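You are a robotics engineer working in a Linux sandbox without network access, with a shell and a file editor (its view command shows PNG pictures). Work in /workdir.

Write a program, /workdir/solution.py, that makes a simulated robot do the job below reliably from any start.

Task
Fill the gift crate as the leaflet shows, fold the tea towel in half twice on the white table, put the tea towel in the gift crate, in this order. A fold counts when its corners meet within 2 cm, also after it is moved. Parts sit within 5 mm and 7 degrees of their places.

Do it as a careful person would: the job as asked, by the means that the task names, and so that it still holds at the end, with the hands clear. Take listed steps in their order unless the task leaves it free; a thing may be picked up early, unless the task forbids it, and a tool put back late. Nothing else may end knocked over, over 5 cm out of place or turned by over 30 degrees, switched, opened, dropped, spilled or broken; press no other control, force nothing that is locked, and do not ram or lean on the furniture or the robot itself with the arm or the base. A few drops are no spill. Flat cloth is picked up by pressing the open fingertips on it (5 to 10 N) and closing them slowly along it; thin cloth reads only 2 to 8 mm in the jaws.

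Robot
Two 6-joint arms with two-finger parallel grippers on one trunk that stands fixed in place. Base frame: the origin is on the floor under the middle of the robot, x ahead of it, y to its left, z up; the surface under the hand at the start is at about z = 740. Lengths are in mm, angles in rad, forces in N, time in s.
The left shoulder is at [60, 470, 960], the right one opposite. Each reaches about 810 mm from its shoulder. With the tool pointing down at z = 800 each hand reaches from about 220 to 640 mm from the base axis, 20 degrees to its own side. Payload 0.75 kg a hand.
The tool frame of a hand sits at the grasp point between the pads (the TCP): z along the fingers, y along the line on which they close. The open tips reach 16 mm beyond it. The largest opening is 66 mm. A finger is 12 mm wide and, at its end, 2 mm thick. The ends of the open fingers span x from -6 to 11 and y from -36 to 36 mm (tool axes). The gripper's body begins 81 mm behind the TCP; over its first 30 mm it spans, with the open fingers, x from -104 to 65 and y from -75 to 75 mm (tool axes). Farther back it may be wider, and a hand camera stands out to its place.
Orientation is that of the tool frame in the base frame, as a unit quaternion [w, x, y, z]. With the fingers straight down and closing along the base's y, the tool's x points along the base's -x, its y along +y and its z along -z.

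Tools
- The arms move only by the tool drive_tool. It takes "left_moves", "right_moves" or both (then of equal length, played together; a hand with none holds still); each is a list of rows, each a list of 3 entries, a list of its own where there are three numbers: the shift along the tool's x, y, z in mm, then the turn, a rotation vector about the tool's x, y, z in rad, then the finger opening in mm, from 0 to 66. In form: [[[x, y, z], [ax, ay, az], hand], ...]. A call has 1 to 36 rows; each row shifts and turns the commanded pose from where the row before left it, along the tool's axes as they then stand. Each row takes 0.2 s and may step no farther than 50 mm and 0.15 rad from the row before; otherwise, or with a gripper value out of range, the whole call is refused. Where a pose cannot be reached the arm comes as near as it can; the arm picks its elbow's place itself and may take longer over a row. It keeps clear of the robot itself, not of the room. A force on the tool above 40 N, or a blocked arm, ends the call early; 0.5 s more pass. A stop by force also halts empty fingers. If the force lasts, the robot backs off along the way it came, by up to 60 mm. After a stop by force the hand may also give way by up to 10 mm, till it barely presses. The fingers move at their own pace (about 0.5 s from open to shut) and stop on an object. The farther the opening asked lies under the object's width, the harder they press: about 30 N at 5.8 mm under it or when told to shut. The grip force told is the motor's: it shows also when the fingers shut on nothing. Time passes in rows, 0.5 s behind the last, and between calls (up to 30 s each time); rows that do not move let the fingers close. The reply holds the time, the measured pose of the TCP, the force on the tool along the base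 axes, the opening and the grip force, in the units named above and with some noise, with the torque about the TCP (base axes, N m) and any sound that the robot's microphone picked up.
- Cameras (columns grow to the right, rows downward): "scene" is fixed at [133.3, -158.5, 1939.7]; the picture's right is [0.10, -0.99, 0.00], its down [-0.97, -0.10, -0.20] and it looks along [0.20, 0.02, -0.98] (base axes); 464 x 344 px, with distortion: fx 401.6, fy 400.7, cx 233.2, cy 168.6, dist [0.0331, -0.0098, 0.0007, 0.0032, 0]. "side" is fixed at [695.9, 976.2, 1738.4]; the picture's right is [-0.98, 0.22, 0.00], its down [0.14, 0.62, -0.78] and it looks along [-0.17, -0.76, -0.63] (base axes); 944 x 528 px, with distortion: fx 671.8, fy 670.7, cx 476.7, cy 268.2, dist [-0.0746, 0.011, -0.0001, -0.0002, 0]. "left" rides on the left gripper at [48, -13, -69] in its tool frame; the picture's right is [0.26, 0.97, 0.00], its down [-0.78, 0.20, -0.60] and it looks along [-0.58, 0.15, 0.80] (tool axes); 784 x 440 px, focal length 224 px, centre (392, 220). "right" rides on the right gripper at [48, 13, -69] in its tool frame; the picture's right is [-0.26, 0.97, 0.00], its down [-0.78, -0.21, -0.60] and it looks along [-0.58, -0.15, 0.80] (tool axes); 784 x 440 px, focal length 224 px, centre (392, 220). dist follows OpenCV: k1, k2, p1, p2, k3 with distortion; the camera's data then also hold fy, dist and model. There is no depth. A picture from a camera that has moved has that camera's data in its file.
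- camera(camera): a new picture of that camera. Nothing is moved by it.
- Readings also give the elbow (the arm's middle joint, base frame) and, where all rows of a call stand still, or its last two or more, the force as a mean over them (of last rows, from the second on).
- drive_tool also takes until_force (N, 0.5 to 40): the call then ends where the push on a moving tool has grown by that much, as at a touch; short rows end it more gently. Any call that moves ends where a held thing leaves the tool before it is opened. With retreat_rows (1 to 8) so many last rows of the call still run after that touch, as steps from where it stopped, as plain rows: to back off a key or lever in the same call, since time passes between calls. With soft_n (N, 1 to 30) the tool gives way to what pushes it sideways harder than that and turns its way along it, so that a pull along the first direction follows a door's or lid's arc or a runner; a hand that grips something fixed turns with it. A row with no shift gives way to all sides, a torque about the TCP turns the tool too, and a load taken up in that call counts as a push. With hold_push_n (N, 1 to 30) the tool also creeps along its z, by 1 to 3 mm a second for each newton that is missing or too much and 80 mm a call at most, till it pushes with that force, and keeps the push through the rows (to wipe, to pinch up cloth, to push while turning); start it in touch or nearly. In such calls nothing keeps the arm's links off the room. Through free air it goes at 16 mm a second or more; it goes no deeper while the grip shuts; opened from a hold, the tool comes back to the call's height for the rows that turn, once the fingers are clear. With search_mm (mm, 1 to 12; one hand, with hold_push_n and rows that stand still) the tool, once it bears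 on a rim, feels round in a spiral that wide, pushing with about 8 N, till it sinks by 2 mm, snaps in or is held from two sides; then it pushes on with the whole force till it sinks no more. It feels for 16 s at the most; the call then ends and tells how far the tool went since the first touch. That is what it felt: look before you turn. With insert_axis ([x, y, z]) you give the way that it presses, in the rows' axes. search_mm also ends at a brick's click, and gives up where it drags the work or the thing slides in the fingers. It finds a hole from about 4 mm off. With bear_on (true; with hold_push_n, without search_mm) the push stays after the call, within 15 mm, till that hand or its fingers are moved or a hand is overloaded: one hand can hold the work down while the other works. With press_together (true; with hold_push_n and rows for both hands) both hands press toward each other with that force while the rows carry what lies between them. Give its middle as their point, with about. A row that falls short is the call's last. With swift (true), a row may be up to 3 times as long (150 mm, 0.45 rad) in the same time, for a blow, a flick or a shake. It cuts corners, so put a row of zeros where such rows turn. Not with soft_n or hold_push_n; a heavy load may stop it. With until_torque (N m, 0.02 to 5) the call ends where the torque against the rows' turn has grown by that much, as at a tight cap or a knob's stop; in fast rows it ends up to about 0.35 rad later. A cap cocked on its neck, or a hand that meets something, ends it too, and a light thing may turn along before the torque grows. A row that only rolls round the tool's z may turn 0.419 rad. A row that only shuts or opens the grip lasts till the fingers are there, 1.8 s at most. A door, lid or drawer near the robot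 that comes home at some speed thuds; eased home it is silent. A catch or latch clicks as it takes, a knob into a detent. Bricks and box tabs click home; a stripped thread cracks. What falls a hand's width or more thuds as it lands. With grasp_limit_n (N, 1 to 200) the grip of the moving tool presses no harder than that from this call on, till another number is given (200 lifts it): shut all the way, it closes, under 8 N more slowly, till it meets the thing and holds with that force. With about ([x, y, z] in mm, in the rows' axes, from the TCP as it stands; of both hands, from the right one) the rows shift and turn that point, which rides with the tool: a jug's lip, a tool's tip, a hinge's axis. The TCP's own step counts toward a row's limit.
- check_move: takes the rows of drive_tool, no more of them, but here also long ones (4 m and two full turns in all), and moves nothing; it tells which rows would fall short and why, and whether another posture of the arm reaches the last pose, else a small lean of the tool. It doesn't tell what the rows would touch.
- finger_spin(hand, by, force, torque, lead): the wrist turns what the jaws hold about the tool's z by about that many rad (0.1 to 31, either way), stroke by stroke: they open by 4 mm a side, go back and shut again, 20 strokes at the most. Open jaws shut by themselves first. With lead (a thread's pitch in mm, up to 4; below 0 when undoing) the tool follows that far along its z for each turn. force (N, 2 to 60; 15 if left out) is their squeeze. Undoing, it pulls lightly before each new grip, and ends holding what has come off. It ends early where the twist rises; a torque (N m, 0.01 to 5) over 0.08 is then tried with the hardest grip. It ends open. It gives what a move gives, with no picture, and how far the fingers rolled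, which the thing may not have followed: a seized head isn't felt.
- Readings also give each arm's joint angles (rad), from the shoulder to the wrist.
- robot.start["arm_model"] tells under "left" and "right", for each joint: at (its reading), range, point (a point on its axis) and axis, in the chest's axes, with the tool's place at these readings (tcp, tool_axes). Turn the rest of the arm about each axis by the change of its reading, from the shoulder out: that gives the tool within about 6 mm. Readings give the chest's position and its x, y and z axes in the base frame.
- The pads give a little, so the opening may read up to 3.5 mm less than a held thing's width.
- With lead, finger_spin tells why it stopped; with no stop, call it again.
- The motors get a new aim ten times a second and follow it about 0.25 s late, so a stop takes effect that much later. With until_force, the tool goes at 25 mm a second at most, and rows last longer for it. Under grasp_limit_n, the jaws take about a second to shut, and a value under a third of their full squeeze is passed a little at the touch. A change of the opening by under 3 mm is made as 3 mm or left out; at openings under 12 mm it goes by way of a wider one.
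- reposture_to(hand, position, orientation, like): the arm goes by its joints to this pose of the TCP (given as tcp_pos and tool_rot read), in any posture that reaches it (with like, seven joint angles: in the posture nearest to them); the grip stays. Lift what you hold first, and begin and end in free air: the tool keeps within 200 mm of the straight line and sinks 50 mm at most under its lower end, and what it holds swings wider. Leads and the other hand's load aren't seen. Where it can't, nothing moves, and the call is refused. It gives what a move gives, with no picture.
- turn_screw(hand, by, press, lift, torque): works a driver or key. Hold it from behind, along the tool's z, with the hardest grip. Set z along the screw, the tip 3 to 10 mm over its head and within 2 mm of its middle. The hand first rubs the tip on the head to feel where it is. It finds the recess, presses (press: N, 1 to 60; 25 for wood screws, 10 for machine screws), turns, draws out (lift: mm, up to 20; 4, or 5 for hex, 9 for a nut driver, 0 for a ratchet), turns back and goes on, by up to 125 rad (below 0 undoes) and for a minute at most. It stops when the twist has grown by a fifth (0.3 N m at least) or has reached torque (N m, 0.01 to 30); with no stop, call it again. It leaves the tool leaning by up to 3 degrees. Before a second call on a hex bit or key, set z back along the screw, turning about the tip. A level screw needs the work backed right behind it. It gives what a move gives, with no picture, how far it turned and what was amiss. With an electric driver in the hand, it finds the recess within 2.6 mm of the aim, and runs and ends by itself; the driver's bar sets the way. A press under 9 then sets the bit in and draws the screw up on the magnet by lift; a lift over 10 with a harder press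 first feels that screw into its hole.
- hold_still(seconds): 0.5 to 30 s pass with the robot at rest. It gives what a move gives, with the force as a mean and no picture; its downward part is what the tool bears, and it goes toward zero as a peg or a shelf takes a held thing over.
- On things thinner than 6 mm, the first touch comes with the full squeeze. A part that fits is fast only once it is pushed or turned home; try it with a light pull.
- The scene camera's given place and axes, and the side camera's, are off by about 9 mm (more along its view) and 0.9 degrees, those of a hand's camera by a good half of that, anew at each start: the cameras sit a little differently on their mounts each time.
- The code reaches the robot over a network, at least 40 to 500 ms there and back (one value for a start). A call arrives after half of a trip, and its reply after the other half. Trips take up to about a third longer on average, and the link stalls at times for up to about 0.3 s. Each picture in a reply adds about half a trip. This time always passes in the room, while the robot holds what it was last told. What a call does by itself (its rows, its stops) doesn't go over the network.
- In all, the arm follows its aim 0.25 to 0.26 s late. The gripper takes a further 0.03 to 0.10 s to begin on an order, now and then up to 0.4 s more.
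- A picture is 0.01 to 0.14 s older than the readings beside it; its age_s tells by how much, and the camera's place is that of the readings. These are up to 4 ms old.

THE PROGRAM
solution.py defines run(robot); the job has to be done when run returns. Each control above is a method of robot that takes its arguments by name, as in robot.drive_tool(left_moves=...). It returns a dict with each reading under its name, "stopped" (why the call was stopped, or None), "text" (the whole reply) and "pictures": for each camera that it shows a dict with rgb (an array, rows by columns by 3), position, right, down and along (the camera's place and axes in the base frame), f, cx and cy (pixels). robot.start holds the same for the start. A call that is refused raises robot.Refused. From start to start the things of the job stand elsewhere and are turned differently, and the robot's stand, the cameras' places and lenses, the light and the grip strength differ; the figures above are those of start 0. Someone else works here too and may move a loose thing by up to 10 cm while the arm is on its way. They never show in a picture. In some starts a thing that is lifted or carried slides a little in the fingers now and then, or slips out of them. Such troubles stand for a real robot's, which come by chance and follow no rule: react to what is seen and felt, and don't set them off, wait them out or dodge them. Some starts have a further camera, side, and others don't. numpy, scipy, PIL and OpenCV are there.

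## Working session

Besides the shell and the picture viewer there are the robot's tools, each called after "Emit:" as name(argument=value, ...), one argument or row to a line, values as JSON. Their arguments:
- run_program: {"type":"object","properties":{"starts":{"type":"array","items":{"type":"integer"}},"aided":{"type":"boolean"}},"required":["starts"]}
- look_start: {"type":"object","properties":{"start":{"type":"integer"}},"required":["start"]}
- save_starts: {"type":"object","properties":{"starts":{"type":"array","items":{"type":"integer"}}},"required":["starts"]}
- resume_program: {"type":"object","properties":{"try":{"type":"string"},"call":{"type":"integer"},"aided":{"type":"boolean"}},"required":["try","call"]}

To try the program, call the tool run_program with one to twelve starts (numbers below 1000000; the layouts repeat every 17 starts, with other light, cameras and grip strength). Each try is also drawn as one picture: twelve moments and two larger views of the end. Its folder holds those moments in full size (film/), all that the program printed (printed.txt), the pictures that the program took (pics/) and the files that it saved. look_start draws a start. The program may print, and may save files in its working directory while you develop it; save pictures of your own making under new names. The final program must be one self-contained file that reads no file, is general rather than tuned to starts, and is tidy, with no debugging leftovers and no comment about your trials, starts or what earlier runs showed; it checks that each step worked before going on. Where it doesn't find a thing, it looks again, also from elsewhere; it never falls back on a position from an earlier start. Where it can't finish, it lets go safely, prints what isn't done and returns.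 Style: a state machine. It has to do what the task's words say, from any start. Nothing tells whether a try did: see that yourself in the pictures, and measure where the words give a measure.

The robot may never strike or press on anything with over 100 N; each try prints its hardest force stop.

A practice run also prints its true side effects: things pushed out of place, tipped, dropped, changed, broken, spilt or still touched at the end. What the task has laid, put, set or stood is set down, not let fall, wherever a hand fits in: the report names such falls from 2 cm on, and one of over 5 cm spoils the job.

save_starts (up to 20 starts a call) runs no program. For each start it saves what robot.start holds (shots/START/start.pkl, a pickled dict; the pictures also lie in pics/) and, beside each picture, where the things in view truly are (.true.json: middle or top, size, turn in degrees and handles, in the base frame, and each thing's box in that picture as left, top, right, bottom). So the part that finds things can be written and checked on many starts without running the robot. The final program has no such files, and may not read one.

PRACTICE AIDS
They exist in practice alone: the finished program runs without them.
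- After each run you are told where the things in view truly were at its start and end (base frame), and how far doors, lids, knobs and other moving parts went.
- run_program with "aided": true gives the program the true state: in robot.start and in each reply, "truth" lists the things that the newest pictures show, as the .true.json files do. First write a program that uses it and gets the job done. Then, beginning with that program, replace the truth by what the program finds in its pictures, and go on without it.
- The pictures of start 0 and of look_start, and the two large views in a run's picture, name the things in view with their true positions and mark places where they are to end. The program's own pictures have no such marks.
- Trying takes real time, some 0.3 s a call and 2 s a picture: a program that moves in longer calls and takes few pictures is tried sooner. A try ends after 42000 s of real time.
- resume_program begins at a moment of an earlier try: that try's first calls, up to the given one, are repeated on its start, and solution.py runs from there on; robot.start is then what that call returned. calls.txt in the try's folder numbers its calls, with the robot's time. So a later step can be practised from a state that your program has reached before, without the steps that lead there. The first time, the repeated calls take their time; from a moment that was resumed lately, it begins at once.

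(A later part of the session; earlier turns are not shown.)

Emit:
run_program(
  starts=[170,171,172,173,174,175,177,178,181,182,185,186],
  aided=true,
)

```text
start 170: the program ran to its end; ended at 657 s after 485 calls; force stops 0; side effects: none; picture: runs/054_start170/film.png
truly, at the start (base frame, mm): gift crate middle [435.0, -477.0, 760.0], turned 89.0 degrees; crate divider middle [405.0, 265.0, 767.0], turned -156.0 degrees; rhubarb sauce jar middle [480.0, -222.0, 768.0], turned 139.0 degrees; chia jam jar middle [489.0, -75.0, 768.0], turned 174.0 degrees; maple syrup jar middle [676.0, -356.0, 768.0], turned -68.0 degrees; chutney jar middle [568.0, -186.0, 768.0], turned 53.0 degrees; jam spoon middle [516.0, 164.0, 804.0], turned -68.0 degrees; syrup dipper middle [537.0, 112.0, 800.0], turned -68.0 degrees; tea towel middle [377.0, 31.0, 761.0], its own corners [[489.0, 39.0, 741.0], [388.0, 41.0, 741.0], [265.0, -34.0, 741.0], [336.0, 56.0, 791.0]], 18% lying open; white table top [530.0, -100.0, 740.0], turned 90.0 degrees; gift crate top [465.0, -477.0, 746.0], turned -91.0 degrees; slotted block middle [405.0, 265.0, 749.0], turned -66.0 degrees
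truly, at the end (base frame, mm): gift crate middle [434.0, -479.0, 760.0], turned 89.0 degrees; crate divider middle [366.0, -478.0, 767.0], turned 89.0 degrees; rhubarb sauce jar middle [334.0, -545.0, 774.0], turned 113.0 degrees; chia jam jar middle [334.0, -491.0, 774.0], turned -7.0 degrees; maple syrup jar middle [336.0, -435.0, 774.0], turned 141.0 degrees; chutney jar middle [336.0, -379.0, 774.0], turned -22.0 degrees; jam spoon middle [346.0, -586.0, 798.0], turned 89.0 degrees; syrup dipper middle [316.0, -586.0, 795.0], turned -126.0 degrees; tea towel middle [392.0, -107.0, 745.0], its own corners [[351.0, 11.0, 741.0], [328.0, -17.0, 741.0], [314.0, -11.0, 741.0], [314.0, -8.0, 742.0]], 28% lying open; white table top [530.0, -100.0, 740.0], turned 90.0 degrees; gift crate top [465.0, -479.0, 746.0], turned -91.0 degrees; spoon holder middle [530.0, 138.0, 760.0], turned -68.0 degrees; gift crate leaflet middle [739.0, -25.0, 873.0], turned -90.0 degrees; slotted block middle [405.0, 266.0, 749.0], turned -66.0 degrees
truly, parts that move: door lever turns from 0 (shut) to 40 (open) degrees: -0 at the start, -0 to -0 on the way, -0 at the end
began 00:35:50
The crate is filled, and the folded towel lies in it.
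ended 01:04:29 real 1720 cpu 40 sim 656.8

start 171: the program ran to its end; ended at 716 s after 484 calls; force stops 0; side effects: none; picture: runs/054_start171/film.png
truly, at the start (base frame, mm): gift crate middle [430.0, -234.0, 760.0], turned -93.0 degrees; crate divider middle [413.0, 341.0, 767.0], turned 147.0 degrees; rhubarb sauce jar middle [650.0, -194.0, 768.0], turned 50.0 degrees; chia jam jar middle [554.0, 75.0, 768.0], turned -130.0 degrees; maple syrup jar middle [668.0, -302.0, 768.0], turned 9.0 degrees; chutney jar middle [508.0, -42.0, 768.0], turned -11.0 degrees; jam spoon middle [599.0, 354.0, 804.0], turned -104.0 degrees; syrup dipper middle [586.0, 300.0, 800.0], turned -104.0 degrees; tea towel middle [451.0, 190.0, 760.0], its own corners [[561.0, 199.0, 741.0], [486.0, 246.0, 741.0], [322.0, 133.0, 741.0], [404.0, 228.0, 762.0]], 18% lying open; white table top [580.0, 50.0, 740.0], turned 90.0 degrees; gift crate top [400.0, -233.0, 746.0], turned 87.0 degrees; slotted block middle [413.0, 341.0, 749.0], turned -123.0 degrees; spoon holder middle [592.0, 327.0, 760.0], turned -104.0 degrees
truly, at the end (base frame, mm): gift crate middle [432.0, -372.0, 760.0], turned -90.0 degrees; crate divider middle [499.0, -371.0, 767.0], turned -90.0 degrees; rhubarb sauce jar middle [529.0, -303.0, 774.0], turned 21.0 degrees; chia jam jar middle [531.0, -356.0, 774.0], turned -83.0 degrees; maple syrup jar middle [533.0, -413.0, 774.0], turned 37.0 degrees; chutney jar middle [531.0, -468.0, 774.0], turned -31.0 degrees; jam spoon middle [519.0, -264.0, 798.0], turned -89.0 degrees; syrup dipper middle [546.0, -265.0, 795.0], turned 163.0 degrees; tea towel middle [456.0, -11.0, 748.0], its own corners [[392.0, 96.0,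 741.0], [403.0, 65.0, 741.0], [424.0, 85.0, 741.0], [404.0, 84.0, 744.0]], 25% lying open; white table top [580.0, 50.0, 740.0], turned 90.0 degrees; gift crate top [401.0, -371.0, 746.0], turned 90.0 degrees; gift crate leaflet middle [777.0, 141.0, 873.0], turned -90.0 degrees; slotted block middle [413.0, 342.0, 749.0], turned -122.0 degrees; spoon holder middle [592.0, 327.0, 760.0], turned -105.0 degrees
began 00:35:51
The crate is filled, and the folded towel lies in it.
ended 01:03:04 real 1634 cpu 32 sim 715.6

start 172: the program ran to its end; ended at 606 s after 466 calls; force stops 0; side effects: none; picture: runs/054_start172/film.png
truly, at the start (base frame, mm): gift crate middle [435.0, -332.0, 760.0], turned -92.0 degrees; crate divider middle [410.0, 299.0, 767.0], turned 166.0 degrees; rhubarb sauce jar middle [612.0, -161.0, 768.0], turned -90.0 degrees; chia jam jar middle [381.0, -137.0, 768.0], turned 86.0 degrees; maple syrup jar middle [727.0, -328.0, 768.0], turned -139.0 degrees; chutney jar middle [628.0, -305.0, 768.0], turned 34.0 degrees; jam spoon middle [595.0, 250.0, 804.0], turned -78.0 degrees; syrup dipper middle [607.0, 195.0, 800.0], turned -78.0 degrees; tea towel middle [454.0, 45.0, 759.0], its own corners [[575.0, 42.0, 741.0], [488.0, 91.0, 741.0], [310.0, -2.0, 742.0], [419.0, 27.0, 758.0]], 20% lying open; white table top [580.0, -50.0, 740.0], turned 90.0 degrees; gift crate top [405.0, -331.0, 746.0], turned 88.0 degrees; slotted block middle [410.0, 299.0, 749.0], turned -104.0 degrees
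truly, at the end (base frame, mm): gift crate middle [431.0, -336.0, 760.0], turned -93.0 degrees; crate divider middle [499.0, -340.0, 767.0], turned 87.0 degrees; rhubarb sauce jar middle [532.0, -274.0, 774.0], turned -122.0 degrees; chia jam jar middle [531.0, -327.0, 774.0], turned 114.0 degrees; maple syrup jar middle [528.0, -381.0, 774.0], turned -97.0 degrees; chutney jar middle [526.0, -438.0, 774.0], turned -29.0 degrees; jam spoon middle [522.0, -232.0, 798.0], turned -93.0 degrees; syrup dipper middle [549.0, -234.0, 795.0], turned 73.0 degrees; tea towel middle [456.0, 14.0, 745.0], its own corners [[371.0, 109.0, 741.0], [382.0, 96.0, 741.0], [403.0, 118.0, 741.0], [380.0, 113.0, 744.0]], 27% lying open; white table top [580.0, -50.0, 740.0], turned 90.0 degrees; gift crate top [401.0, -335.0, 746.0], turned 87.0 degrees; spoon holder middle [601.0, 224.0, 760.0], turned -77.0 degrees; slotted block middle [410.0, 299.0, 749.0], turned -104.0 degrees; gift crate leaflet middle [770.0, 111.0, 873.0], turned -90.0 degrees
truly, parts that move: light switch rocker turns from -7 (shut) to 7 (open) degrees: 7 at the start, 7 to 7 on the way, 7 at the end
began 00:35:52
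The crate is filled, and the folded towel lies in it.
ended 01:01:13 real 1521 cpu 35 sim 605.4

start 173: the program ran to its end; ended at 723 s after 561 calls; force stops 0; side effects: none; picture: runs/054_start173/film.png
truly, at the start (base frame, mm): gift crate middle [482.0, -356.0, 760.0], turned -179.0 degrees; crate divider middle [405.0, 380.0, 767.0], turned -158.0 degrees; rhubarb sauce jar middle [506.0, -117.0, 768.0], turned 51.0 degrees; chia jam jar middle [358.0, -37.0, 768.0], turned -5.0 degrees; maple syrup jar middle [689.0, -253.0, 768.0], turned -65.0 degrees; chutney jar middle [554.0, 69.0, 768.0], turned 144.0 degrees; jam spoon middle [693.0, 426.0, 804.0], turned -64.0 degrees; syrup dipper middle [717.0, 376.0, 800.0], turned -64.0 degrees; tea towel middle [418.0, 170.0, 759.0], its own corners [[531.0, 177.0, 741.0], [452.0, 222.0, 741.0], [290.0, 106.0, 741.0], [380.0, 194.0, 776.0]], 19% lying open; white table top [580.0, 50.0, 740.0], turned 90.0 degrees; gift crate top [482.0, -325.0, 746.0], turned 1.0 degrees; slotted block middle [405.0, 380.0, 749.0], turned -68.0 degrees; gift crate leaflet middle [768.0, 121.0, 873.0], turned -90.0 degrees
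truly, at the end (base frame, mm): gift crate middle [480.0, -357.0, 760.0], turned -179.0 degrees; crate divider middle [481.0, -425.0, 767.0], turned 1.0 degrees; rhubarb sauce jar middle [549.0, -455.0, 774.0], turned 97.0 degrees; chia jam jar middle [494.0, -456.0, 774.0], turned -106.0 degrees; maple syrup jar middle [442.0, -455.0, 774.0], turned -18.0 degrees; chutney jar middle [386.0, -457.0, 774.0], turned 176.0 degrees; jam spoon middle [589.0, -443.0, 798.0], turned -180.0 degrees; syrup dipper middle [587.0, -472.0, 795.0], turned -139.0 degrees; tea towel middle [456.0, -4.0, 751.0], its own corners [[390.0, 102.0, 741.0], [404.0, 70.0, 741.0], [455.0, 102.0, 742.0], [406.0, 100.0, 743.0]], 25% lying open; white table top [580.0, 50.0, 740.0], turned 90.0 degrees; gift crate top [479.0, -327.0, 746.0], turned 1.0 degrees; gift crate leaflet middle [768.0, 121.0, 873.0], turned -90.0 degrees; slotted block middle [405.0, 381.0, 749.0], turned -69.0 degrees
truly, parts that move: light switch rocker turns from -7 (shut) to 7 (open) degrees: 7 at the start, 7 to 7 on the way, 7 at the end
began 00:35:32
The crate is filled, and the folded towel lies in it.
ended 01:02:35 real 1623 cpu 47 sim 723.3

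start 174: the program ran to its end; ended at 1027 s after 920 calls; force stops 0; side effects: none; picture: runs/054_start174/film.png
truly, at the start (base frame, mm): gift crate middle [423.0, -270.0, 760.0], turned 93.0 degrees; crate divider middle [379.0, 354.0, 767.0], turned -173.0 degrees; rhubarb sauce jar middle [657.0, -268.0, 768.0], turned 170.0 degrees; chia jam jar middle [476.0, 32.0, 768.0], turned 152.0 degrees; maple syrup jar middle [675.0, -358.0, 768.0], turned -171.0 degrees; chutney jar middle [425.0, -54.0, 768.0], turned -148.0 degrees; jam spoon middle [593.0, 372.0, 804.0], turned -85.0 degrees; syrup dipper middle [598.0, 316.0, 800.0], turned -85.0 degrees; tea towel middle [384.0, 94.0, 760.0], its own corners [[495.0, 97.0, 741.0], [427.0, 143.0, 741.0], [238.0, 52.0, 741.0], [362.0, 95.0, 777.0]], 20% lying open; white table top [530.0, 0.0, 740.0], turned 90.0 degrees; gift crate top [453.0, -268.0, 746.0], turned -87.0 degrees; slotted block middle [379.0, 354.0, 749.0], turned -83.0 degrees; gift crate leaflet middle [722.0, 34.0, 873.0], turned -96.0 degrees
truly, at the end (base frame, mm): gift crate middle [423.0, -268.0, 760.0], turned 93.0 degrees; crate divider middle [354.0, -272.0, 767.0], turned 93.0 degrees; rhubarb sauce jar middle [326.0, -341.0, 774.0], turned -24.0 degrees; chia jam jar middle [323.0, -284.0, 774.0], turned 93.0 degrees; maple syrup jar middle [321.0, -230.0, 774.0], turned 148.0 degrees; chutney jar middle [319.0, -175.0, 774.0], turned -56.0 degrees; jam spoon middle [341.0, -380.0, 798.0], turned -87.0 degrees; syrup dipper middle [312.0, -395.0, 778.0], turned -51.0 degrees; tea towel middle [384.0, 94.0, 760.0], its own corners [[495.0, 97.0, 741.0], [427.0, 143.0, 741.0], [238.0, 52.0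, 741.0], [362.0, 95.0, 777.0]], 20% lying open; white table top [530.0, 0.0, 740.0], turned 90.0 degrees; gift crate top [453.0, -267.0, 746.0], turned -87.0 degrees; slotted block middle [379.0, 354.0, 749.0], turned -83.0 degrees
truly, parts that move: door lever turns from 0 (shut) to 40 (open) degrees: -0 at the start, -0 to -0 on the way, -0 at the end; light switch rocker turns from -7 (shut) to 7 (open) degrees: 7 at the start, 7 to 7 on the way, 7 at the end
began 00:35:33
Stopped, because in step FIND_PART it is nowhere to be seen. Not done: the dipper is not in its place; the towel is not folded and in the crate.
ended 00:56:45 real 1272 cpu 103 sim 1026.7

start 175: the program ran to its end; ended at 887 s after 678 calls; force stops 0; side effects: none; picture: runs/054_start175/film.png
truly, at the start (base frame, mm): gift crate middle [410.0, -189.0, 760.0], turned -174.0 degrees; crate divider middle [413.0, 340.0, 767.0], turned 162.0 degrees; rhubarb sauce jar middle [644.0, -204.0, 768.0], turned -77.0 degrees; chia jam jar middle [721.0, -287.0, 768.0], turned 22.0 degrees; maple syrup jar middle [610.0, -400.0, 768.0], turned -83.0 degrees; chutney jar middle [584.0, 22.0, 768.0], turned -155.0 degrees; jam spoon middle [602.0, 280.0, 804.0], turned -116.0 degrees; syrup dipper middle [578.0, 229.0, 800.0], turned -116.0 degrees; tea towel middle [422.0, 99.0, 762.0], its own corners [[524.0, 104.0, 741.0], [450.0, 150.0, 741.0], [302.0, 38.0, 741.0], [391.0, 142.0, 779.0]], 17% lying open; white table top [530.0, 0.0, 740.0], turned 90.0 degrees; gift crate top [407.0, -159.0, 746.0], turned 6.0 degrees; slotted block middle [413.0, 340.0, 749.0], turned -108.0 degrees
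truly, at the end (base frame, mm): gift crate middle [405.0, -380.0, 760.0], turned -174.0 degrees; crate divider middle [411.0, -447.0, 767.0], turned 6.0 degrees; rhubarb sauce jar middle [482.0, -469.0, 774.0], turned -24.0 degrees; chia jam jar middle [430.0, -475.0, 774.0], turned -33.0 degrees; maple syrup jar middle [376.0, -480.0, 774.0], turned 39.0 degrees; chutney jar middle [317.0, -485.0, 774.0], turned 102.0 degrees; jam spoon middle [522.0, -454.0, 798.0], turned -173.0 degrees; syrup dipper middle [525.0, -483.0, 795.0], turned -143.0 degrees; tea towel middle [401.0, -15.0, 748.0], its own corners [[319.0, 75.0, 741.0], [391.0, 71.0, 745.0], [374.0, 101.0, 742.0], [337.0, 77.0, 742.0]], 26% lying open; white table top [530.0, 0.0, 740.0], turned 90.0 degrees; gift crate top [401.0, -349.0, 746.0], turned 6.0 degrees; spoon holder middle [593.0, 255.0, 760.0], turned -115.0 degrees; gift crate leaflet middle [739.0, 75.0, 873.0], turned -90.0 degrees; slotted block middle [413.0, 340.0, 749.0], turned -108.0 degrees
truly, parts that move: door lever turns from 0 (shut) to 40 (open) degrees: -0 at the start, -0 to -0 on the way, -0 at the end
began 00:35:31
The crate is filled, and the folded towel lies in it.
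ended 01:09:56 real 2065 cpu 55 sim 886.9

start 177: the program ran to its end; ended at 790 s after 522 calls; force stops 2, the hardest at 54 N; side effects: none; picture: runs/054_start177/film.png
truly, at the start (base frame, mm): gift crate middle [444.0, -220.0, 760.0], turned -6.0 degrees; crate divider middle [461.0, 216.0, 767.0], turned -171.0 degrees; rhubarb sauce jar middle [719.0, -279.0, 768.0], turned 163.0 degrees; chia jam jar middle [432.0, -439.0, 768.0], turned 117.0 degrees; maple syrup jar middle [667.0, -420.0, 768.0], turned 120.0 degrees; chutney jar middle [631.0, -338.0, 768.0], turned -93.0 degrees; jam spoon middle [619.0, 352.0, 804.0], turned -76.0 degrees; syrup dipper middle [633.0, 298.0, 800.0], turned -76.0 degrees; tea towel middle [434.0, 32.0, 760.0], its own corners [[557.0, 34.0, 741.0], [475.0, 75.0, 741.0], [309.0, -28.0, 741.0], [418.0, 63.0, 786.0]], 19% lying open; white table top [580.0, -50.0, 740.0], turned 90.0 degrees; gift crate top [440.0, -250.0, 746.0], turned 174.0 degrees; slotted block middle [461.0, 216.0, 749.0], turned -81.0 degrees; gift crate leaflet middle [709.0, -4.0, 873.0], turned -90.0 degrees; spoon holder middle [626.0, 325.0, 760.0], turned -76.0 degrees
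truly, at the end (base frame, mm): gift crate middle [443.0, -429.0, 760.0], turned -5.0 degrees; crate divider middle [449.0, -361.0, 767.0], turned -5.0 degrees; rhubarb sauce jar middle [386.0, -324.0, 774.0], turned -127.0 degrees; chia jam jar middle [440.0, -331.0, 774.0], turned 68.0 degrees; maple syrup jar middle [496.0, -333.0, 774.0], turned 161.0 degrees; chutney jar middle [548.0, -337.0, 774.0], turned -66.0 degrees; jam spoon middle [341.0, -334.0, 798.0], turned -180.0 degrees; syrup dipper middle [346.0, -304.0, 794.0], turned 139.0 degrees; tea towel middle [429.0, -113.0, 753.0], its own corners [[327.0, -63.0, 741.0], [377.0, -148.0, 742.0], [373.0, -144.0, 743.0], [340.0, -56.0, 743.0]], 22% lying open; white table top [580.0, -50.0, 740.0], turned 90.0 degrees; gift crate top [441.0, -460.0, 746.0], turned 175.0 degrees; gift crate leaflet middle [709.0, -4.0, 873.0], turned -90.0 degrees; slotted block middle [461.0, 217.0, 749.0], turned -80.0 degrees
truly, parts that move: door lever turns from 0 (shut) to 40 (open) degrees: -0 at the start, -0 to -0 on the way, -0 at the end
began 00:35:33
The crate is filled, and the folded towel lies in it.
ended 01:06:43 real 1870 cpu 35 sim 789.6

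start 178: the program ran to its end; ended at 605 s after 469 calls; force stops 0; side effects: none; picture: runs/054_start178/film.png
truly, at the start (base frame, mm): gift crate middle [439.0, -323.0, 760.0], turned -102.0 degrees; crate divider middle [429.0, 268.0, 767.0], turned -168.0 degrees; rhubarb sauce jar middle [585.0, -69.0, 768.0], turned -98.0 degrees; chia jam jar middle [735.0, -275.0, 768.0], turned -9.0 degrees; maple syrup jar middle [658.0, -400.0, 768.0], turned -178.0 degrees; chutney jar middle [446.0, -74.0, 768.0], turned 105.0 degrees; jam spoon middle [613.0, 380.0, 804.0], turned -100.0 degrees; syrup dipper middle [603.0, 325.0, 800.0], turned -100.0 degrees; tea towel middle [423.0, 112.0, 761.0], its own corners [[527.0, 140.0, 741.0], [464.0, 181.0, 741.0], [304.0, 34.0, 741.0], [395.0, 124.0, 776.0]], 19% lying open; white table top [530.0, 0.0, 740.0], turned 90.0 degrees; gift crate top [410.0, -317.0, 746.0], turned 78.0 degrees; slotted block middle [429.0, 268.0, 749.0], turned -78.0 degrees; gift crate leaflet middle [734.0, 36.0, 873.0], turned -90.0 degrees
truly, at the end (base frame, mm): gift crate middle [434.0, -388.0, 760.0], turned -100.0 degrees; crate divider middle [500.0, -401.0, 767.0], turned 80.0 degrees; rhubarb sauce jar middle [543.0, -337.0, 774.0], turned -126.0 degrees; chia jam jar middle [534.0, -395.0, 774.0], turned 101.0 degrees; maple syrup jar middle [525.0, -447.0, 774.0], turned -143.0 degrees; chutney jar middle [516.0, -502.0, 774.0], turned 6.0 degrees; jam spoon middle [537.0, -296.0, 798.0], turned -99.0 degrees; syrup dipper middle [565.0, -304.0, 795.0], turned 19.0 degrees; tea towel middle [403.0, 12.0, 748.0], its own corners [[342.0, 113.0, 741.0], [331.0, 81.0, 741.0], [378.0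, 82.0, 741.0], [339.0, 98.0, 745.0]], 23% lying open; white table top [530.0, 0.0, 740.0], turned 90.0 degrees; gift crate top [404.0, -383.0, 746.0], turned 80.0 degrees; slotted block middle [429.0, 268.0, 749.0], turned -78.0 degrees; gift crate leaflet middle [734.0, 36.0, 873.0], turned -90.0 degrees; spoon holder middle [606.0, 353.0, 760.0], turned -100.0 degrees
truly, parts that move: door lever turns from 0 (shut) to 40 (open) degrees: -0 at the start, -0 to -0 on the way, -0 at the end
began 00:35:52
The crate is filled, and the folded towel lies in it.
ended 01:01:38 real 1546 cpu 36 sim 604.5

start 181: the program ran to its end; ended at 773 s after 522 calls; force stops 0; side effects: none; picture: runs/054_start181/film.png
truly, at the start (base frame, mm): gift crate middle [416.0, -197.0, 760.0], turned 88.0 degrees; crate divider middle [433.0, 356.0, 767.0], turned 173.0 degrees; rhubarb sauce jar middle [614.0, -245.0, 768.0], turned -117.0 degrees; chia jam jar middle [710.0, -309.0, 768.0], turned 8.0 degrees; maple syrup jar middle [606.0, -352.0, 768.0], turned -138.0 degrees; chutney jar middle [626.0, 107.0, 768.0], turned -39.0 degrees; jam spoon middle [628.0, 311.0, 804.0], turned -89.0 degrees; syrup dipper middle [629.0, 255.0, 800.0], turned -89.0 degrees; tea towel middle [423.0, 128.0, 759.0], its own corners [[544.0, 137.0, 741.0], [464.0, 177.0, 741.0], [285.0, 76.0, 743.0], [392.0, 123.0, 767.0]], 19% lying open; white table top [580.0, 0.0, 740.0], turned 90.0 degrees; gift crate top [446.0, -198.0, 746.0], turned -92.0 degrees; slotted block middle [433.0, 356.0, 749.0], turned -97.0 degrees
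truly, at the end (base frame, mm): gift crate middle [422.0, -369.0, 760.0], turned 89.0 degrees; crate divider middle [354.0, -367.0, 767.0], turned -91.0 degrees; rhubarb sauce jar middle [325.0, -437.0, 774.0], turned 21.0 degrees; chia jam jar middle [327.0, -380.0, 774.0], turned -10.0 degrees; maple syrup jar middle [324.0, -329.0, 774.0], turned -8.0 degrees; chutney jar middle [329.0, -273.0, 774.0], turned -141.0 degrees; jam spoon middle [333.0, -473.0, 798.0], turned -58.0 degrees; syrup dipper middle [306.0, -475.0, 795.0], turned 93.0 degrees; tea towel middle [463.0, -4.0, 749.0], its own corners [[411.0, 43.0, 745.0], [403.0, 85.0, 741.0], [414.0, 106.0, 741.0], [429.0, 96.0, 745.0]], 25% lying open; white table top [580.0, 0.0, 740.0], turned 90.0 degrees; gift crate top [452.0, -370.0, 746.0], turned -91.0 degrees; spoon holder middle [628.0, 283.0, 760.0], turned -88.0 degrees; gift crate leaflet middle [783.0, 142.0, 873.0], turned -90.0 degrees; slotted block middle [433.0, 356.0, 749.0], turned -97.0 degrees
truly, parts that move: door lever turns from 0 (shut) to 40 (open) degrees: -0 at the start, -0 to -0 on the way, -0 at the end
began 00:35:33
The crate is filled, and the folded towel lies in it.
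ended 01:05:03 real 1770 cpu 43 sim 772.4

start 182: the program ran to its end; ended at 852 s after 544 calls; force stops 1, the hardest at 41 N; side effects: tea towel is still touched; picture: runs/054_start182/film.png
truly, at the start (base frame, mm): gift crate middle [420.0, -261.0, 760.0], turned 86.0 degrees; crate divider middle [370.0, 301.0, 767.0], turned 155.0 degrees; rhubarb sauce jar middle [669.0, -303.0, 768.0], turned -103.0 degrees; chia jam jar middle [493.0, -14.0, 768.0], turned 96.0 degrees; maple syrup jar middle [608.0, -375.0, 768.0], turned -175.0 degrees; chutney jar middle [667.0, -202.0, 768.0], turned -43.0 degrees; jam spoon middle [547.0, 313.0, 804.0], turned -110.0 degrees; syrup dipper middle [528.0, 260.0, 800.0], turned -110.0 degrees; tea towel middle [434.0, 88.0, 760.0], its own corners [[555.0, 75.0, 741.0], [473.0, 128.0, 741.0], [287.0, 64.0, 741.0], [419.0, 140.0, 773.0]], 19% lying open; white table top [530.0, 0.0, 740.0], turned 90.0 degrees; gift crate top [450.0, -263.0, 746.0], turned -94.0 degrees; slotted block middle [370.0, 301.0, 749.0], turned -115.0 degrees; spoon holder middle [538.0, 286.0, 760.0], turned -110.0 degrees; gift crate leaflet middle [707.0, 86.0, 873.0], turned -92.0 degrees
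truly, at the end (base frame, mm): gift crate middle [426.0, -375.0, 760.0], turned 85.0 degrees; crate divider middle [358.0, -368.0, 767.0], turned -95.0 degrees; rhubarb sauce jar middle [322.0, -434.0, 774.0], turned -137.0 degrees; chia jam jar middle [326.0, -376.0, 774.0], turned 15.0 degrees; maple syrup jar middle [330.0, -324.0, 774.0], turned -46.0 degrees; chutney jar middle [338.0, -267.0, 774.0], turned -95.0 degrees; jam spoon middle [331.0, -476.0, 798.0], turned -96.0 degrees; syrup dipper middle [299.0, -470.0, 795.0], turned -34.0 degrees; tea towel middle [475.0, -10.0, 795.0], its own corners [[345.0, -7.0, 741.0], [275.0, 76.0, 744.0], [546.0, 145.0, 881.0], [549.0, -133.0, 885.0]], 50% lying open; white table top [530.0, 0.0, 740.0], turned 90.0 degrees; gift crate top [456.0, -378.0, 746.0], turned -95.0 degrees; gift crate leaflet middle [707.0, 86.0, 873.0], turned -92.0 degrees; spoon holder middle [539.0, 286.0, 760.0], turned -109.0 degrees; slotted block middle [370.0, 302.0, 749.0], turned -115.0 degrees
truly, parts that move: door lever turns from 0 (shut) to 40 (open) degrees: -0 at the start, -0 to -0 on the way, -0 at the end
began 00:35:33
The crate is filled, and the folded towel lies in it.
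ended 01:11:09 real 2136 cpu 40 sim 850.1

start 185: the program ran to its end; ended at 1016 s after 694 calls; force stops 3, the hardest at 48 N; side effects: none; picture: runs/054_start185/film.png
truly, at the start (base frame, mm): gift crate middle [460.0, -175.0, 760.0], turned 10.0 degrees; crate divider middle [419.0, 278.0, 767.0], turned -168.0 degrees; rhubarb sauce jar middle [474.0, -396.0, 768.0], turned 84.0 degrees; chia jam jar middle [582.0, 73.0, 768.0], turned 22.0 degrees; maple syrup jar middle [675.0, -240.0, 768.0], turned 95.0 degrees; chutney jar middle [740.0, -330.0, 768.0], turned 178.0 degrees; jam spoon middle [625.0, 390.0, 804.0], turned -74.0 degrees; syrup dipper middle [640.0, 336.0, 800.0], turned -74.0 degrees; tea towel middle [382.0, 111.0, 760.0], its own corners [[491.0, 130.0, 741.0], [413.0, 170.0, 741.0], [249.0, 55.0, 743.0], [339.0, 148.0, 767.0]], 20% lying open; white table top [530.0, 0.0, 740.0], turned 90.0 degrees; gift crate top [465.0, -204.0, 746.0], turned -170.0 degrees
truly, at the end (base frame, mm): gift crate middle [455.0, -388.0, 760.0], turned 10.0 degrees; crate divider middle [443.0, -321.0, 767.0], turned 10.0 degrees; rhubarb sauce jar middle [373.0, -299.0, 774.0], turned 165.0 degrees; chia jam jar middle [426.0, -295.0, 774.0], turned 72.0 degrees; maple syrup jar middle [479.0, -283.0, 774.0], turned 46.0 degrees; chutney jar middle [530.0, -272.0, 774.0], turned -152.0 degrees; jam spoon middle [334.0, -320.0, 798.0], turned -171.0 degrees; syrup dipper middle [329.0, -292.0, 794.0], turned -37.0 degrees; tea towel middle [400.0, -46.0, 756.0], its own corners [[304.0, -65.0, 741.0], [345.0, -19.0, 742.0], [375.0, -10.0, 752.0], [289.0, -17.0, 741.0]], 19% lying open; white table top [530.0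, 0.0, 740.0], turned 90.0 degrees; gift crate top [460.0, -418.0, 746.0], turned -170.0 degrees; slotted block middle [420.0, 277.0, 749.0], turned -78.0 degrees; gift crate leaflet middle [739.0, 69.0, 873.0], turned -92.0 degrees
truly, parts that move: door lever turns from 0 (shut) to 40 (open) degrees: -0 at the start, -0 to -0 on the way, -0 at the end
began 00:35:52
The crate is filled, and the folded towel lies in it.
ended 01:15:24 real 2373 cpu 41 sim 1015.4

start 186: the program ran to its end; ended at 846 s after 496 calls; force stops 0; side effects: none; picture: runs/054_start186/film.png
truly, at the start (base frame, mm): gift crate middle [399.0, -280.0, 760.0], turned -91.0 degrees; crate divider middle [413.0, 238.0, 767.0], turned 169.0 degrees; rhubarb sauce jar middle [678.0, -324.0, 768.0], turned -147.0 degrees; chia jam jar middle [488.0, -91.0, 768.0], turned -76.0 degrees; maple syrup jar middle [634.0, -453.0, 768.0], turned 78.0 degrees; chutney jar middle [558.0, 30.0, 768.0], turned -152.0 degrees; jam spoon middle [597.0, 303.0, 804.0], turned -107.0 degrees; syrup dipper middle [580.0, 249.0, 800.0], turned -107.0 degrees; tea towel middle [389.0, 57.0, 763.0], its own corners [[494.0, 74.0, 741.0], [394.0, 99.0, 741.0], [276.0, -8.0, 741.0], [339.0, 91.0, 774.0]], 17% lying open; white table top [530.0, -50.0, 740.0], turned 90.0 degrees; gift crate top [368.0, -280.0, 746.0], turned 89.0 degrees
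truly, at the end (base frame, mm): gift crate middle [400.0, -390.0, 760.0], turned -90.0 degrees; crate divider middle [467.0, -388.0, 767.0], turned 90.0 degrees; rhubarb sauce jar middle [495.0, -320.0, 774.0], turned -174.0 degrees; chia jam jar middle [499.0, -373.0, 774.0], turned -74.0 degrees; maple syrup jar middle [499.0, -428.0, 774.0], turned 123.0 degrees; chutney jar middle [500.0, -487.0, 774.0], turned -50.0 degrees; jam spoon middle [485.0, -280.0, 798.0], turned -87.0 degrees; syrup dipper middle [512.0, -282.0, 795.0], turned 33.0 degrees; tea towel middle [414.0, -21.0, 749.0], its own corners [[342.0, 85.0, 742.0], [346.0, 36.0, 741.0], [372.0, 89.0, 741.0], [360.0, 85.0, 744.0]], 26% lying open; white table top [530.0, -50.0, 740.0], turned 90.0 degrees; gift crate top [369.0, -390.0, 746.0], turned 90.0 degrees; slotted block middle [413.0, 239.0, 749.0], turned -100.0 degrees; gift crate leaflet middle [725.0, -52.0, 873.0], turned -88.0 degrees; spoon holder middle [587.0, 276.0, 760.0], turned -108.0 degrees
truly, parts that move: door lever turns from 0 (shut) to 40 (open) degrees: -0 at the start, -0 to -0 on the way, -0 at the end
began 00:35:52
The crate is filled, and the folded towel lies in it.
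ended 01:05:47 real 1795 cpu 35 sim 845.4
```

```bash
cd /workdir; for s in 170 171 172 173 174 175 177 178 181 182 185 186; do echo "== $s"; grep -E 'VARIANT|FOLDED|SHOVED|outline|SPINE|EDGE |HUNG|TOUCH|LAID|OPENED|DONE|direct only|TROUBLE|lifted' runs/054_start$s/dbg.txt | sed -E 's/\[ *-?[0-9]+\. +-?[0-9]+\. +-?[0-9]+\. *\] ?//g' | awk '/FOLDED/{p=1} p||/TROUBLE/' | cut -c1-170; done
```

```text
== 170
[407 544s] FOLDED [211. 301.] left (6, -2, 2) right (-5, 10, 1)
[419 559s] VARIANT 60 58 11 0
[424 574s] SHOVED left (-1, -7, 2) right (10, 6, 1)
[432 581s] outline [393.89  14.64 740.  ] [ 406.32 -192.97  740.  ] 295.15 292.09 true [394.75  11.25 741.75] left (-1, -7, 2) right (10, 6, 1)
[432 581s] direct only
[439 598s]   lifted [2.0] 
[444 599s] SPINE [66.0, 2.0] left (0, -10, 1) right (9, 4, 2)
[451 617s]   lifted [4.4] 
[453 617s] EDGE [4.4, 2.0] left (-5, -8, 2) right (31, 16, 0)
[459 622s] HUNG [4.4, 2.0] L2 (8, -11, 5) L3 (-13, 16, 36) L4 (-3, -2, 1) max 46
[463 628s] TOUCH [4.4, 2.0] L2 (17, -8, 0) L3 (32, 20, 9) L4 (-3, 6, 0) max 38
[466 632s] LAID direct [4.8, 2.7] L2 (15, -7, 0) L3 (34, 16, 0) L4 (0, 2, 1) max 37
[472 637s] HUNG [4.4, 2.0] L2 (2, -17, 1) L3 (-3, 18, 36) L4 (-3, 0, 0) max 49
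[476 644s] TOUCH [4.4, 2.0] L2 (16, -11, 0) L3 (35, 18, 11) L4 (-2, 3, 1) max 41
[479 647s] LAID direct [4.4, 2.4] L2 (14, -7, 0) L3 (35, 19, 0) L4 (0, 3, 1) max 39
[483 653s] OPENED [30.3, 29.6] L2 (14, -6, 0) L3 (37, 22, 0) L4 (0, 3, 1) max 43
[485 657s] DONE L2 (14, -6, 0) L3 (37, 22, 0) L4 (0, 3, 1) max 43
== 171
[406 583s] FOLDED [207. 300.] left (-1, 4, 1) right (-4, 3, 2)
[418 607s] VARIANT 95 58 8 0
[423 624s] SHOVED left (4, 1, 2) right (3, 5, 2)
[431 633s] outline [440.36 103.07 740.  ] [460.77 -99.67 740.  ] 299.98 296.0 true [442.75 101.   742.5 ] left (4, 1, 2) right (3, 5, 2)
[431 633s] direct only
[438 652s]   lifted [2.5] 
[443 654s] SPINE [65.8, 2.5] left (3, -3, 0) right (7, 2, 2)
[450 670s]   lifted [4.1] 
[452 670s] EDGE [4.1, 2.5] left (2, -3, 0) right (12, 4, 2)
[458 675s] HUNG [4.1, 2.5] L2 (16, -4, 9) L3 (-80, -24, 28) L4 (-33, 7, -1) max 99
[462 683s] TOUCH [4.1, 2.5] L2 (18, -8, 0) L3 (-48, 9, 21) L4 (-14, 14, 0) max 71
[465 687s] LAID direct [4.1, 2.8] L2 (37, 12, 0) L3 (7, 24, 2) L4 (-10, 32, 0) max 51
[471 693s] HUNG [4.1, 2.5] L2 (5, 9, 8) L3 (-43, -6, 15) L4 (-30, 8, -8) max 50
[475 701s] TOUCH [4.1, 2.5] L2 (19, 10, 4) L3 (-26, 21, 19) L4 (-7, 29, 0) max 48
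[478 705s] LAID direct [4.1, 2.8] L2 (24, 20, 0) L3 (4, 18, 6) L4 (-8, 31, 0) max 33
[482 712s] OPENED [30.1, 29.7] L2 (21, 20, 0) L3 (1, 19, 3) L4 (-11, 31, 0) max 33
[484 716s] DONE L2 (21, 20, 0) L3 (1, 19, 3) L4 (-11, 31, 0) max 33
== 172
[388 488s] FOLDED [209. 305.] left (-14, -2, -1) right (-9, 3, 4)
[400 508s] VARIANT 60 40 14 1
[405 524s] SHOVED left (-4, 15, 0) right (2, 10, 4)
[413 531s] outline [438.74 126.52 740.  ] [450.49 -73.48 740.  ] 293.64 305.31 true [445.   123.25 742.  ] left (-4, 15, 0) right (2, 10, 4)
[413 531s] direct only
[420 549s]   lifted [3.1] 
[425 550s] SPINE [66.0, 3.1] left (-1, 13, -1) right (0, 5, 4)
[432 567s]   lifted [3.2] 
[434 567s] EDGE [3.2, 3.1] left (-9, 18, -3) right (4, 7, 3)
[440 572s] HUNG [3.2, 3.1] L2 (5, 18, 9) L3 (-36, -19, 8) L4 (-11, 2, -9) max 55
[444 578s] TOUCH [3.2, 3.1] L2 (23, 20, 1) L3 (-29, -9, 4) L4 (-17, 8, 0) max 59
[447 581s] LAID direct [3.3, 3.1] L2 (23, 21, 0) L3 (1, 12, 4) L4 (-11, 13, 0) max 34
[453 586s] HUNG [3.2, 3.1] L2 (0, 18, 11) L3 (-31, -19, 8) L4 (-10, 2, -8) max 48
[457 592s] TOUCH [3.2, 3.1] L2 (20, 19, 2) L3 (-22, -7, 3) L4 (-16, 8, 0) max 49
[460 596s] LAID direct [3.2, 3.1] L2 (22, 22, 0) L3 (2, 14, 4) L4 (-10, 14, 0) max 32
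[464 602s] OPENED [30.2, 30.1] L2 (21, 22, 0) L3 (-2, 17, 3) L4 (-11, 13, 0) max 33
[466 605s] DONE L2 (21, 22, 0) L3 (-2, 17, 3) L4 (-11, 13, 0) max 33
== 173
[135 159s] TROUBLE PICK it is not where it was
[218 250s] TROUBLE PICK no hand can take it
[482 598s] FOLDED [214. 301.] left (0, 0, 2) right (14, -1, 3)
[494 621s] VARIANT 95 40 11 1
[499 637s] SHOVED left (1, -2, 2) right (2, -13, 3)
[507 645s] outline [434.71 108.37 740.  ] [453.04 -97.81 740.  ] 295.9 300.89 true [437.75  97.75 742.25] left (1, -2, 2) right (2, -13, 3)
[507 645s] direct only
[515 662s]   lifted [2.5] 
[520 664s] SPINE [65.9, 2.5] left (-3, -3, 2) right (7, -11, 3)
[527 683s]   lifted [2.9] 
[529 683s] EDGE [2.9, 2.5] left (-2, -3, 1) right (7, -11, 3)
[535 688s] HUNG [2.9, 2.5] L2 (7, -5, 2) L3 (-57, -17, -1) L4 (-33, -15, -24) max 65
[539 695s] TOUCH [2.9, 2.5] L2 (5, 5, 8) L3 (-66, 21, 13) L4 (-51, 7, -10) max 72
[542 698s] LAID direct [2.9, 2.5] L2 (59, 11, 0) L3 (-9, 13, 3) L4 (-17, 20, 0) max 76
[548 704s] HUNG [2.9, 2.5] L2 (-7, 15, 21) L3 (-56, 16, 17) L4 (-35, 7, -10) max 60
[552 710s] TOUCH [2.9, 2.5] L2 (-1, 17, 22) L3 (-50, 25, 18) L4 (-41, 8, -5) max 58
[555 714s] LAID direct [2.9, 2.5] L2 (53, 29, 0) L3 (-2, 27, 2) L4 (-11, 32, 0) max 64
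[559 720s] OPENED [29.9, 30.6] L2 (51, 32, 1) L3 (2, 30, 2) L4 (-14, 32, 0) max 65
[561 723s] DONE L2 (51, 32, 1) L3 (2, 30, 2) L4 (-14, 32, 0) max 65
== 174
[306 364s] TROUBLE PICK the fingers missed it
[394 458s] TROUBLE PICK no hand can take it
[472 542s] TROUBLE PICK no hand can take it
[560 636s] TROUBLE PICK no hand can take it
[657 743s] TROUBLE PICK it is not where it was
[745 839s] TROUBLE PICK no hand can take it
[833 934s] TROUBLE PICK no hand can take it
[916 1024s] TROUBLE FIND_PART it is nowhere to be seen
== 175
[106 126s] TROUBLE PICK it is not where it was
[157 183s] TROUBLE PLACE stopped in row 5 (right hand): the held thing left the tool; the commanded pose is now the measured one
[183 210s] TROUBLE PLACE stopped in row 6 (right hand): the held thing left the tool; the commanded pose is now the measured one
[600 772s] FOLDED [212. 304.] left (2, 1, 1) right (0, 1, 2)
[612 791s] VARIANT 95 58 14 1
[617 806s] SHOVED left (3, -3, 0) right (2, 0, 2)
[625 814s] outline [399.64 110.74 740.  ] [405.96 -97.52 740.  ] 294.61 298.67 true [396.75 107.75 743.  ] left (3, -3, 0) right (2, 0, 2)
[625 814s] direct only
[632 825s]   lifted [4.2] 
[637 827s] SPINE [65.9, 4.2] left (2, -2, 0) right (2, -2, 2)
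[644 849s]   lifted [5.0] 
[646 849s] EDGE [5.0, 4.0] left (2, -1, 1) right (8, 4, 2)
[652 853s] HUNG [5.0, 4.0] L2 (13, 2, 3) L3 (-19, -1, -11) L4 (-8, 2, -30) max 39
[656 860s] TOUCH [5.0, 4.0] L2 (12, 2, 3) L3 (-38, 2, 0) L4 (-54, 0, -6) max 66
[659 863s] LAID direct [5.9, 4.2] L2 (-1, 20, 6) L3 (-61, 16, -14) L4 (-79, 14, -15) max 81
[665 868s] HUNG [5.0, 4.0] L2 (7, 17, -9) L3 (-26, -9, -39) L4 (-16, -7, -59) max 61
[669 874s] TOUCH [5.0, 4.0] L2 (4, 17, -8) L3 (-42, -3, -26) L4 (-60, -5, -32) max 71
[672 878s] LAID direct [5.5, 4.2] L2 (-16, 30, -2) L3 (-52, 7, -2) L4 (-70, 5, -3) max 70
[676 884s] OPENED [30.4, 30.2] L2 (-17, 30, -3) L3 (-54, 6, -3) L4 (-72, 4, -4) max 72
[678 887s] DONE L2 (-17, 30, -3) L3 (-54, 6, -3) L4 (-72, 4, -4) max 72
== 177
[159 216s] TROUBLE PICK stopped in row 4 (right hand): the held thing left the tool; the commanded pose is now the measured one
[417 625s] FOLDED [210. 303.] left (-4, 2, 2) right (-2, 3, 2)
[429 647s] VARIANT 95 40 8 0
[434 663s] SHOVED left (2, 4, 2) right (4, 2, 2)
[442 672s] outline [440.82  55.   740.  ] [ 449.08 -149.75  740.  ] 299.18 305.71 true [447.   50.  742.5] left (2, 4, 2) right (4, 2, 2)
[442 672s] direct only
[449 685s]   lifted [4.0] 
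[454 687s] SPINE [65.7, 4.0] left (1, 1, 2) right (5, 1, 3)
[462 704s]   lifted [1.7] 
[464 704s] EDGE only top [1.7, 4.0] left (1, 2, 2) right (5, 1, 2)
[475 727s]   lifted [0.0] 
[477 727s] EDGE only top [0.0, 4.0] left (0, 1, 2) right (5, 1, 2)
[488 745s]   lifted [0.0] 
[490 745s] EDGE [0.0, 4.0] left (0, 2, 2) right (5, 1, 3)
[496 750s] HUNG [0.0, 4.0] left (1, 2, 3) right (7, 3, 2)
[500 757s] TOUCH [0.0, 4.0] left (-1, 0, 1) right (7, -4, 3)
[503 761s] LAID direct [0.0, 4.4] left (0, -2, 1) right (6, -1, 2)
[509 767s] HUNG [0.0, 4.0] L2 (-6, -8, 2) L3 (-45, 70, 3) L4 (-61, 61, 0) max 88
[513 775s] TOUCH [0.0, 4.0] left (-6, 4, 1) right (14, -2, 2)
[516 779s] LAID direct [0.0, 4.2] left (-6, 5, 5) right (14, 2, 1)
[520 785s] OPENED [30.0, 30.0] L2 (-4, 4, 1) L3 (-37, 92, 1) L4 (-50, 85, -1) max 99
[522 790s] DONE L2 (-4, 4, 1) L3 (-37, 92, 1) L4 (-50, 85, -1) max 99
== 178
[74 92s] TROUBLE PICK it is not where it was
[391 490s] FOLDED [198. 303.] left (2, -5, 1) right (2, 1, 3)
[403 507s] VARIANT 60 58 14 0
[408 522s] SHOVED left (-4, -4, 1) right (2, -2, 4)
[416 530s] outline [388.98 101.22 740.  ] [401.57 -91.13 740.  ] 297.75 297.25 true [388.   100.5  742.75] left (-4, -4, 1) right (2, -2, 4)
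[416 530s] direct only
[423 547s]   lifted [3.8] 
[428 548s] SPINE [65.9, 3.8] left (-5, -1, 1) right (2, -2, 3)
[435 566s]   lifted [6.3] 
[437 566s] EDGE [6.3, 3.8] left (-7, 2, 1) right (3, -5, 2)
[443 570s] HUNG [6.3, 3.8] L2 (30, 15, 14) L3 (-38, 3, 16) L4 (-15, 26, 8) max 69
[447 577s] TOUCH [6.3, 3.8] L2 (46, 7, 0) L3 (-4, 8, 4) L4 (10, 26, 0) max 50
[450 580s] LAID direct [6.5, 4.0] L2 (40, -5, 0) L3 (10, 15, 6) L4 (11, 28, 0) max 43
[456 585s] HUNG [6.3, 3.6] L2 (35, 17, 25) L3 (-37, 5, 15) L4 (-4, 28, 7) max 73
[460 592s] TOUCH [6.3, 3.6] L2 (59, 8, 0) L3 (-2, 8, 0) L4 (9, 28, 0) max 61
[463 595s] LAID direct [6.3, 4.0] L2 (45, 2, 0) L3 (10, 17, 5) L4 (12, 32, 0) max 45
[467 601s] OPENED [30.2, 30.0] L2 (47, 1, 0) L3 (8, 17, 4) L4 (11, 32, 0) max 47
[469 604s] DONE L2 (47, 1, 0) L3 (8, 17, 4) L4 (11, 32, 0) max 47
== 181
[73 102s] TROUBLE PICK it is not where it was
[442 644s] FOLDED [208. 303.] left (-7, 1, 2) right (-7, 16, 5)
[454 666s] VARIANT 95 40 14 1
[459 681s] SHOVED left (1, 7, 2) right (15, 7, 6)
[467 690s] outline [437.08 108.86 740.  ] [445.39 -84.75 740.  ] 300.91 305.79 true [443.5 105.  743. ] left (1, 7, 2) right (15, 7, 6)
[467 690s] direct only
[476 711s]   lifted [3.0] 
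[481 714s] SPINE [65.9, 3.0] left (1, 0, 2) right (9, 9, 5)
[488 728s]   lifted [3.4] 
[490 728s] EDGE [3.4, 3.0] left (1, 2, 2) right (4, 5, 3)
[496 733s] HUNG [3.4, 3.0] L2 (3, 6, -4) L3 (-1, -4, 33) L4 (23, -26, 20) max 44
[500 741s] TOUCH [3.4, 3.0] L2 (19, 27, -8) L3 (11, 2, 22) L4 (21, -23, 6) max 51
[503 745s] LAID direct [3.4, 3.0] L2 (-2, 19, 7) L3 (10, 14, 7) L4 (15, -34, 7) max 55
[509 751s] HUNG [3.4, 3.0] L2 (-5, 11, -7) L3 (0, 1, 30) L4 (2, -40, 19) max 57
[513 758s] TOUCH [3.4, 3.0] L2 (9, 21, -4) L3 (12, 2, 28) L4 (5, -41, 15) max 64
[516 762s] LAID direct [3.4, 3.0] L2 (11, 19, 7) L3 (23, 6, 4) L4 (4, -45, 6) max 64
[520 769s] OPENED [30.6, 30.0] L2 (11, 21, 0) L3 (26, 11, 4) L4 (8, -42, 4) max 63
[522 772s] DONE L2 (11, 21, 0) L3 (26, 11, 4) L4 (8, -42, 4) max 63
== 182
[92 135s] TROUBLE PLACE stopped in row 4 (right hand): the force on the tool passed its limit at 41 N (the readings are from after the stop); the commanded pose is now th
[541 850s] TROUBLE SPREAD it does not lie flat
== 185
[590 862s] FOLDED [212. 303.] left (-6, -2, 1) right (-7, -1, 2)
[602 881s] VARIANT 95 40 11 0
[607 897s] SHOVED left (-2, 7, 0) right (0, 6, 2)
[615 905s] outline [394.15 109.67 740.  ] [405.78 -92.45 740.  ] 289.97 306.17 true [398.5  103.25 741.5 ] left (-2, 7, 0) right (0, 6, 2)
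[615 905s] direct only
[622 924s]   lifted [2.6] 
[627 927s] SPINE [65.8, 2.6] left (-2, 5, 0) right (-2, 4, 2)
[634 940s]   lifted [0.0] 
[636 940s] EDGE only top [0.0, 2.6] left (-1, 5, 0) right (0, 3, 2)
[647 956s]   lifted [0.0] 
[649 956s] EDGE only top [0.0, 2.6] left (-3, 5, 0) right (-5, 0, 1)
[660 974s]   lifted [0.0] 
[662 974s] EDGE [0.0, 2.6] left (-3, 5, 0) right (-8, 2, 0)
[668 978s] HUNG [0.0, 2.6] left (-4, 5, 0) right (-10, 2, 0)
[672 985s] TOUCH [0.0, 2.6] left (-2, 6, 0) right (-7, 50, -16)
[675 989s] LAID direct [0.0, 2.6] L2 (25, 16, 5) L3 (-46, 6, 0) L4 (-32, -40, 16) max 80
[681 995s] HUNG [0.0, 2.6] L2 (22, 18, 9) L3 (-63, 31, 0) L4 (-57, -30, 0) max 92
[685 1002s] TOUCH [0.0, 2.6] L2 (7, 2, 4) L3 (-99, -21, -9) L4 (-63, -73, 0) max 109
[688 1006s] LAID direct [0.0, 2.6] L2 (29, 11, 12) L3 (-53, -6, 0) L4 (-33, -50, 0) max 87
[692 1012s] OPENED [30.1, 29.6] L2 (30, 9, 10) L3 (-56, 2, -1) L4 (-41, -46, -1) max 90
[694 1015s] DONE L2 (30, 9, 10) L3 (-56, 2, -1) L4 (-41, -46, -1) max 90
== 186
[138 220s] TROUBLE PICK stopped in row 4 (right hand): the held thing left the tool; the commanded pose is now the measured one
[418 702s] FOLDED [213. 300.] left (-6, 3, 2) right (-5, 0, 2)
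[430 728s] VARIANT 60 58 8 0
[435 745s] SHOVED left (3, 6, 3) right (0, 6, 2)
[443 756s] outline [396.73  87.83 740.  ] [ 408.56 -112.22  740.  ] 295.44 306.23 true [395.25  84.5  742.75] left (3, 6, 3) right (0, 6, 2)
[443 756s] direct only
[450 771s]   lifted [3.2] 
[455 773s] SPINE [66.0, 3.2] left (3, 5, 2) right (-1, 5, 2)
[462 791s]   lifted [3.2] 
[464 791s] EDGE [3.2, 3.2] left (1, 4, 2) right (-2, 4, 2)
[470 798s] HUNG [3.2, 3.2] L2 (7, 25, 5) L3 (-18, 23, 9) L4 (-1, 29, -2) max 30
[474 807s] TOUCH [3.2, 3.2] L2 (23, 26, 0) L3 (-7, 30, 7) L4 (-14, 33, 0) max 37
[477 812s] LAID direct [3.2, 3.2] L2 (23, 50, 0) L3 (1, 46, 2) L4 (-9, 45, 0) max 55
[483 819s] HUNG [3.2, 3.2] L2 (0, 33, 6) L3 (-18, 29, 8) L4 (-6, 38, -2) max 38
[487 828s] TOUCH [3.2, 3.2] L2 (22, 40, 2) L3 (-4, 40, 7) L4 (-11, 45, 0) max 46
[490 833s] LAID direct [3.2, 3.2] L2 (26, 54, 0) L3 (4, 49, 2) L4 (-6, 50, 0) max 59
[494 841s] OPENED [30.4, 30.1] L2 (26, 53, 0) L3 (14, 49, 3) L4 (-4, 49, 1) max 59
[496 845s] DONE L2 (26, 53, 0) L3 (14, 49, 3) L4 (-4, 49, 1) max 59
```

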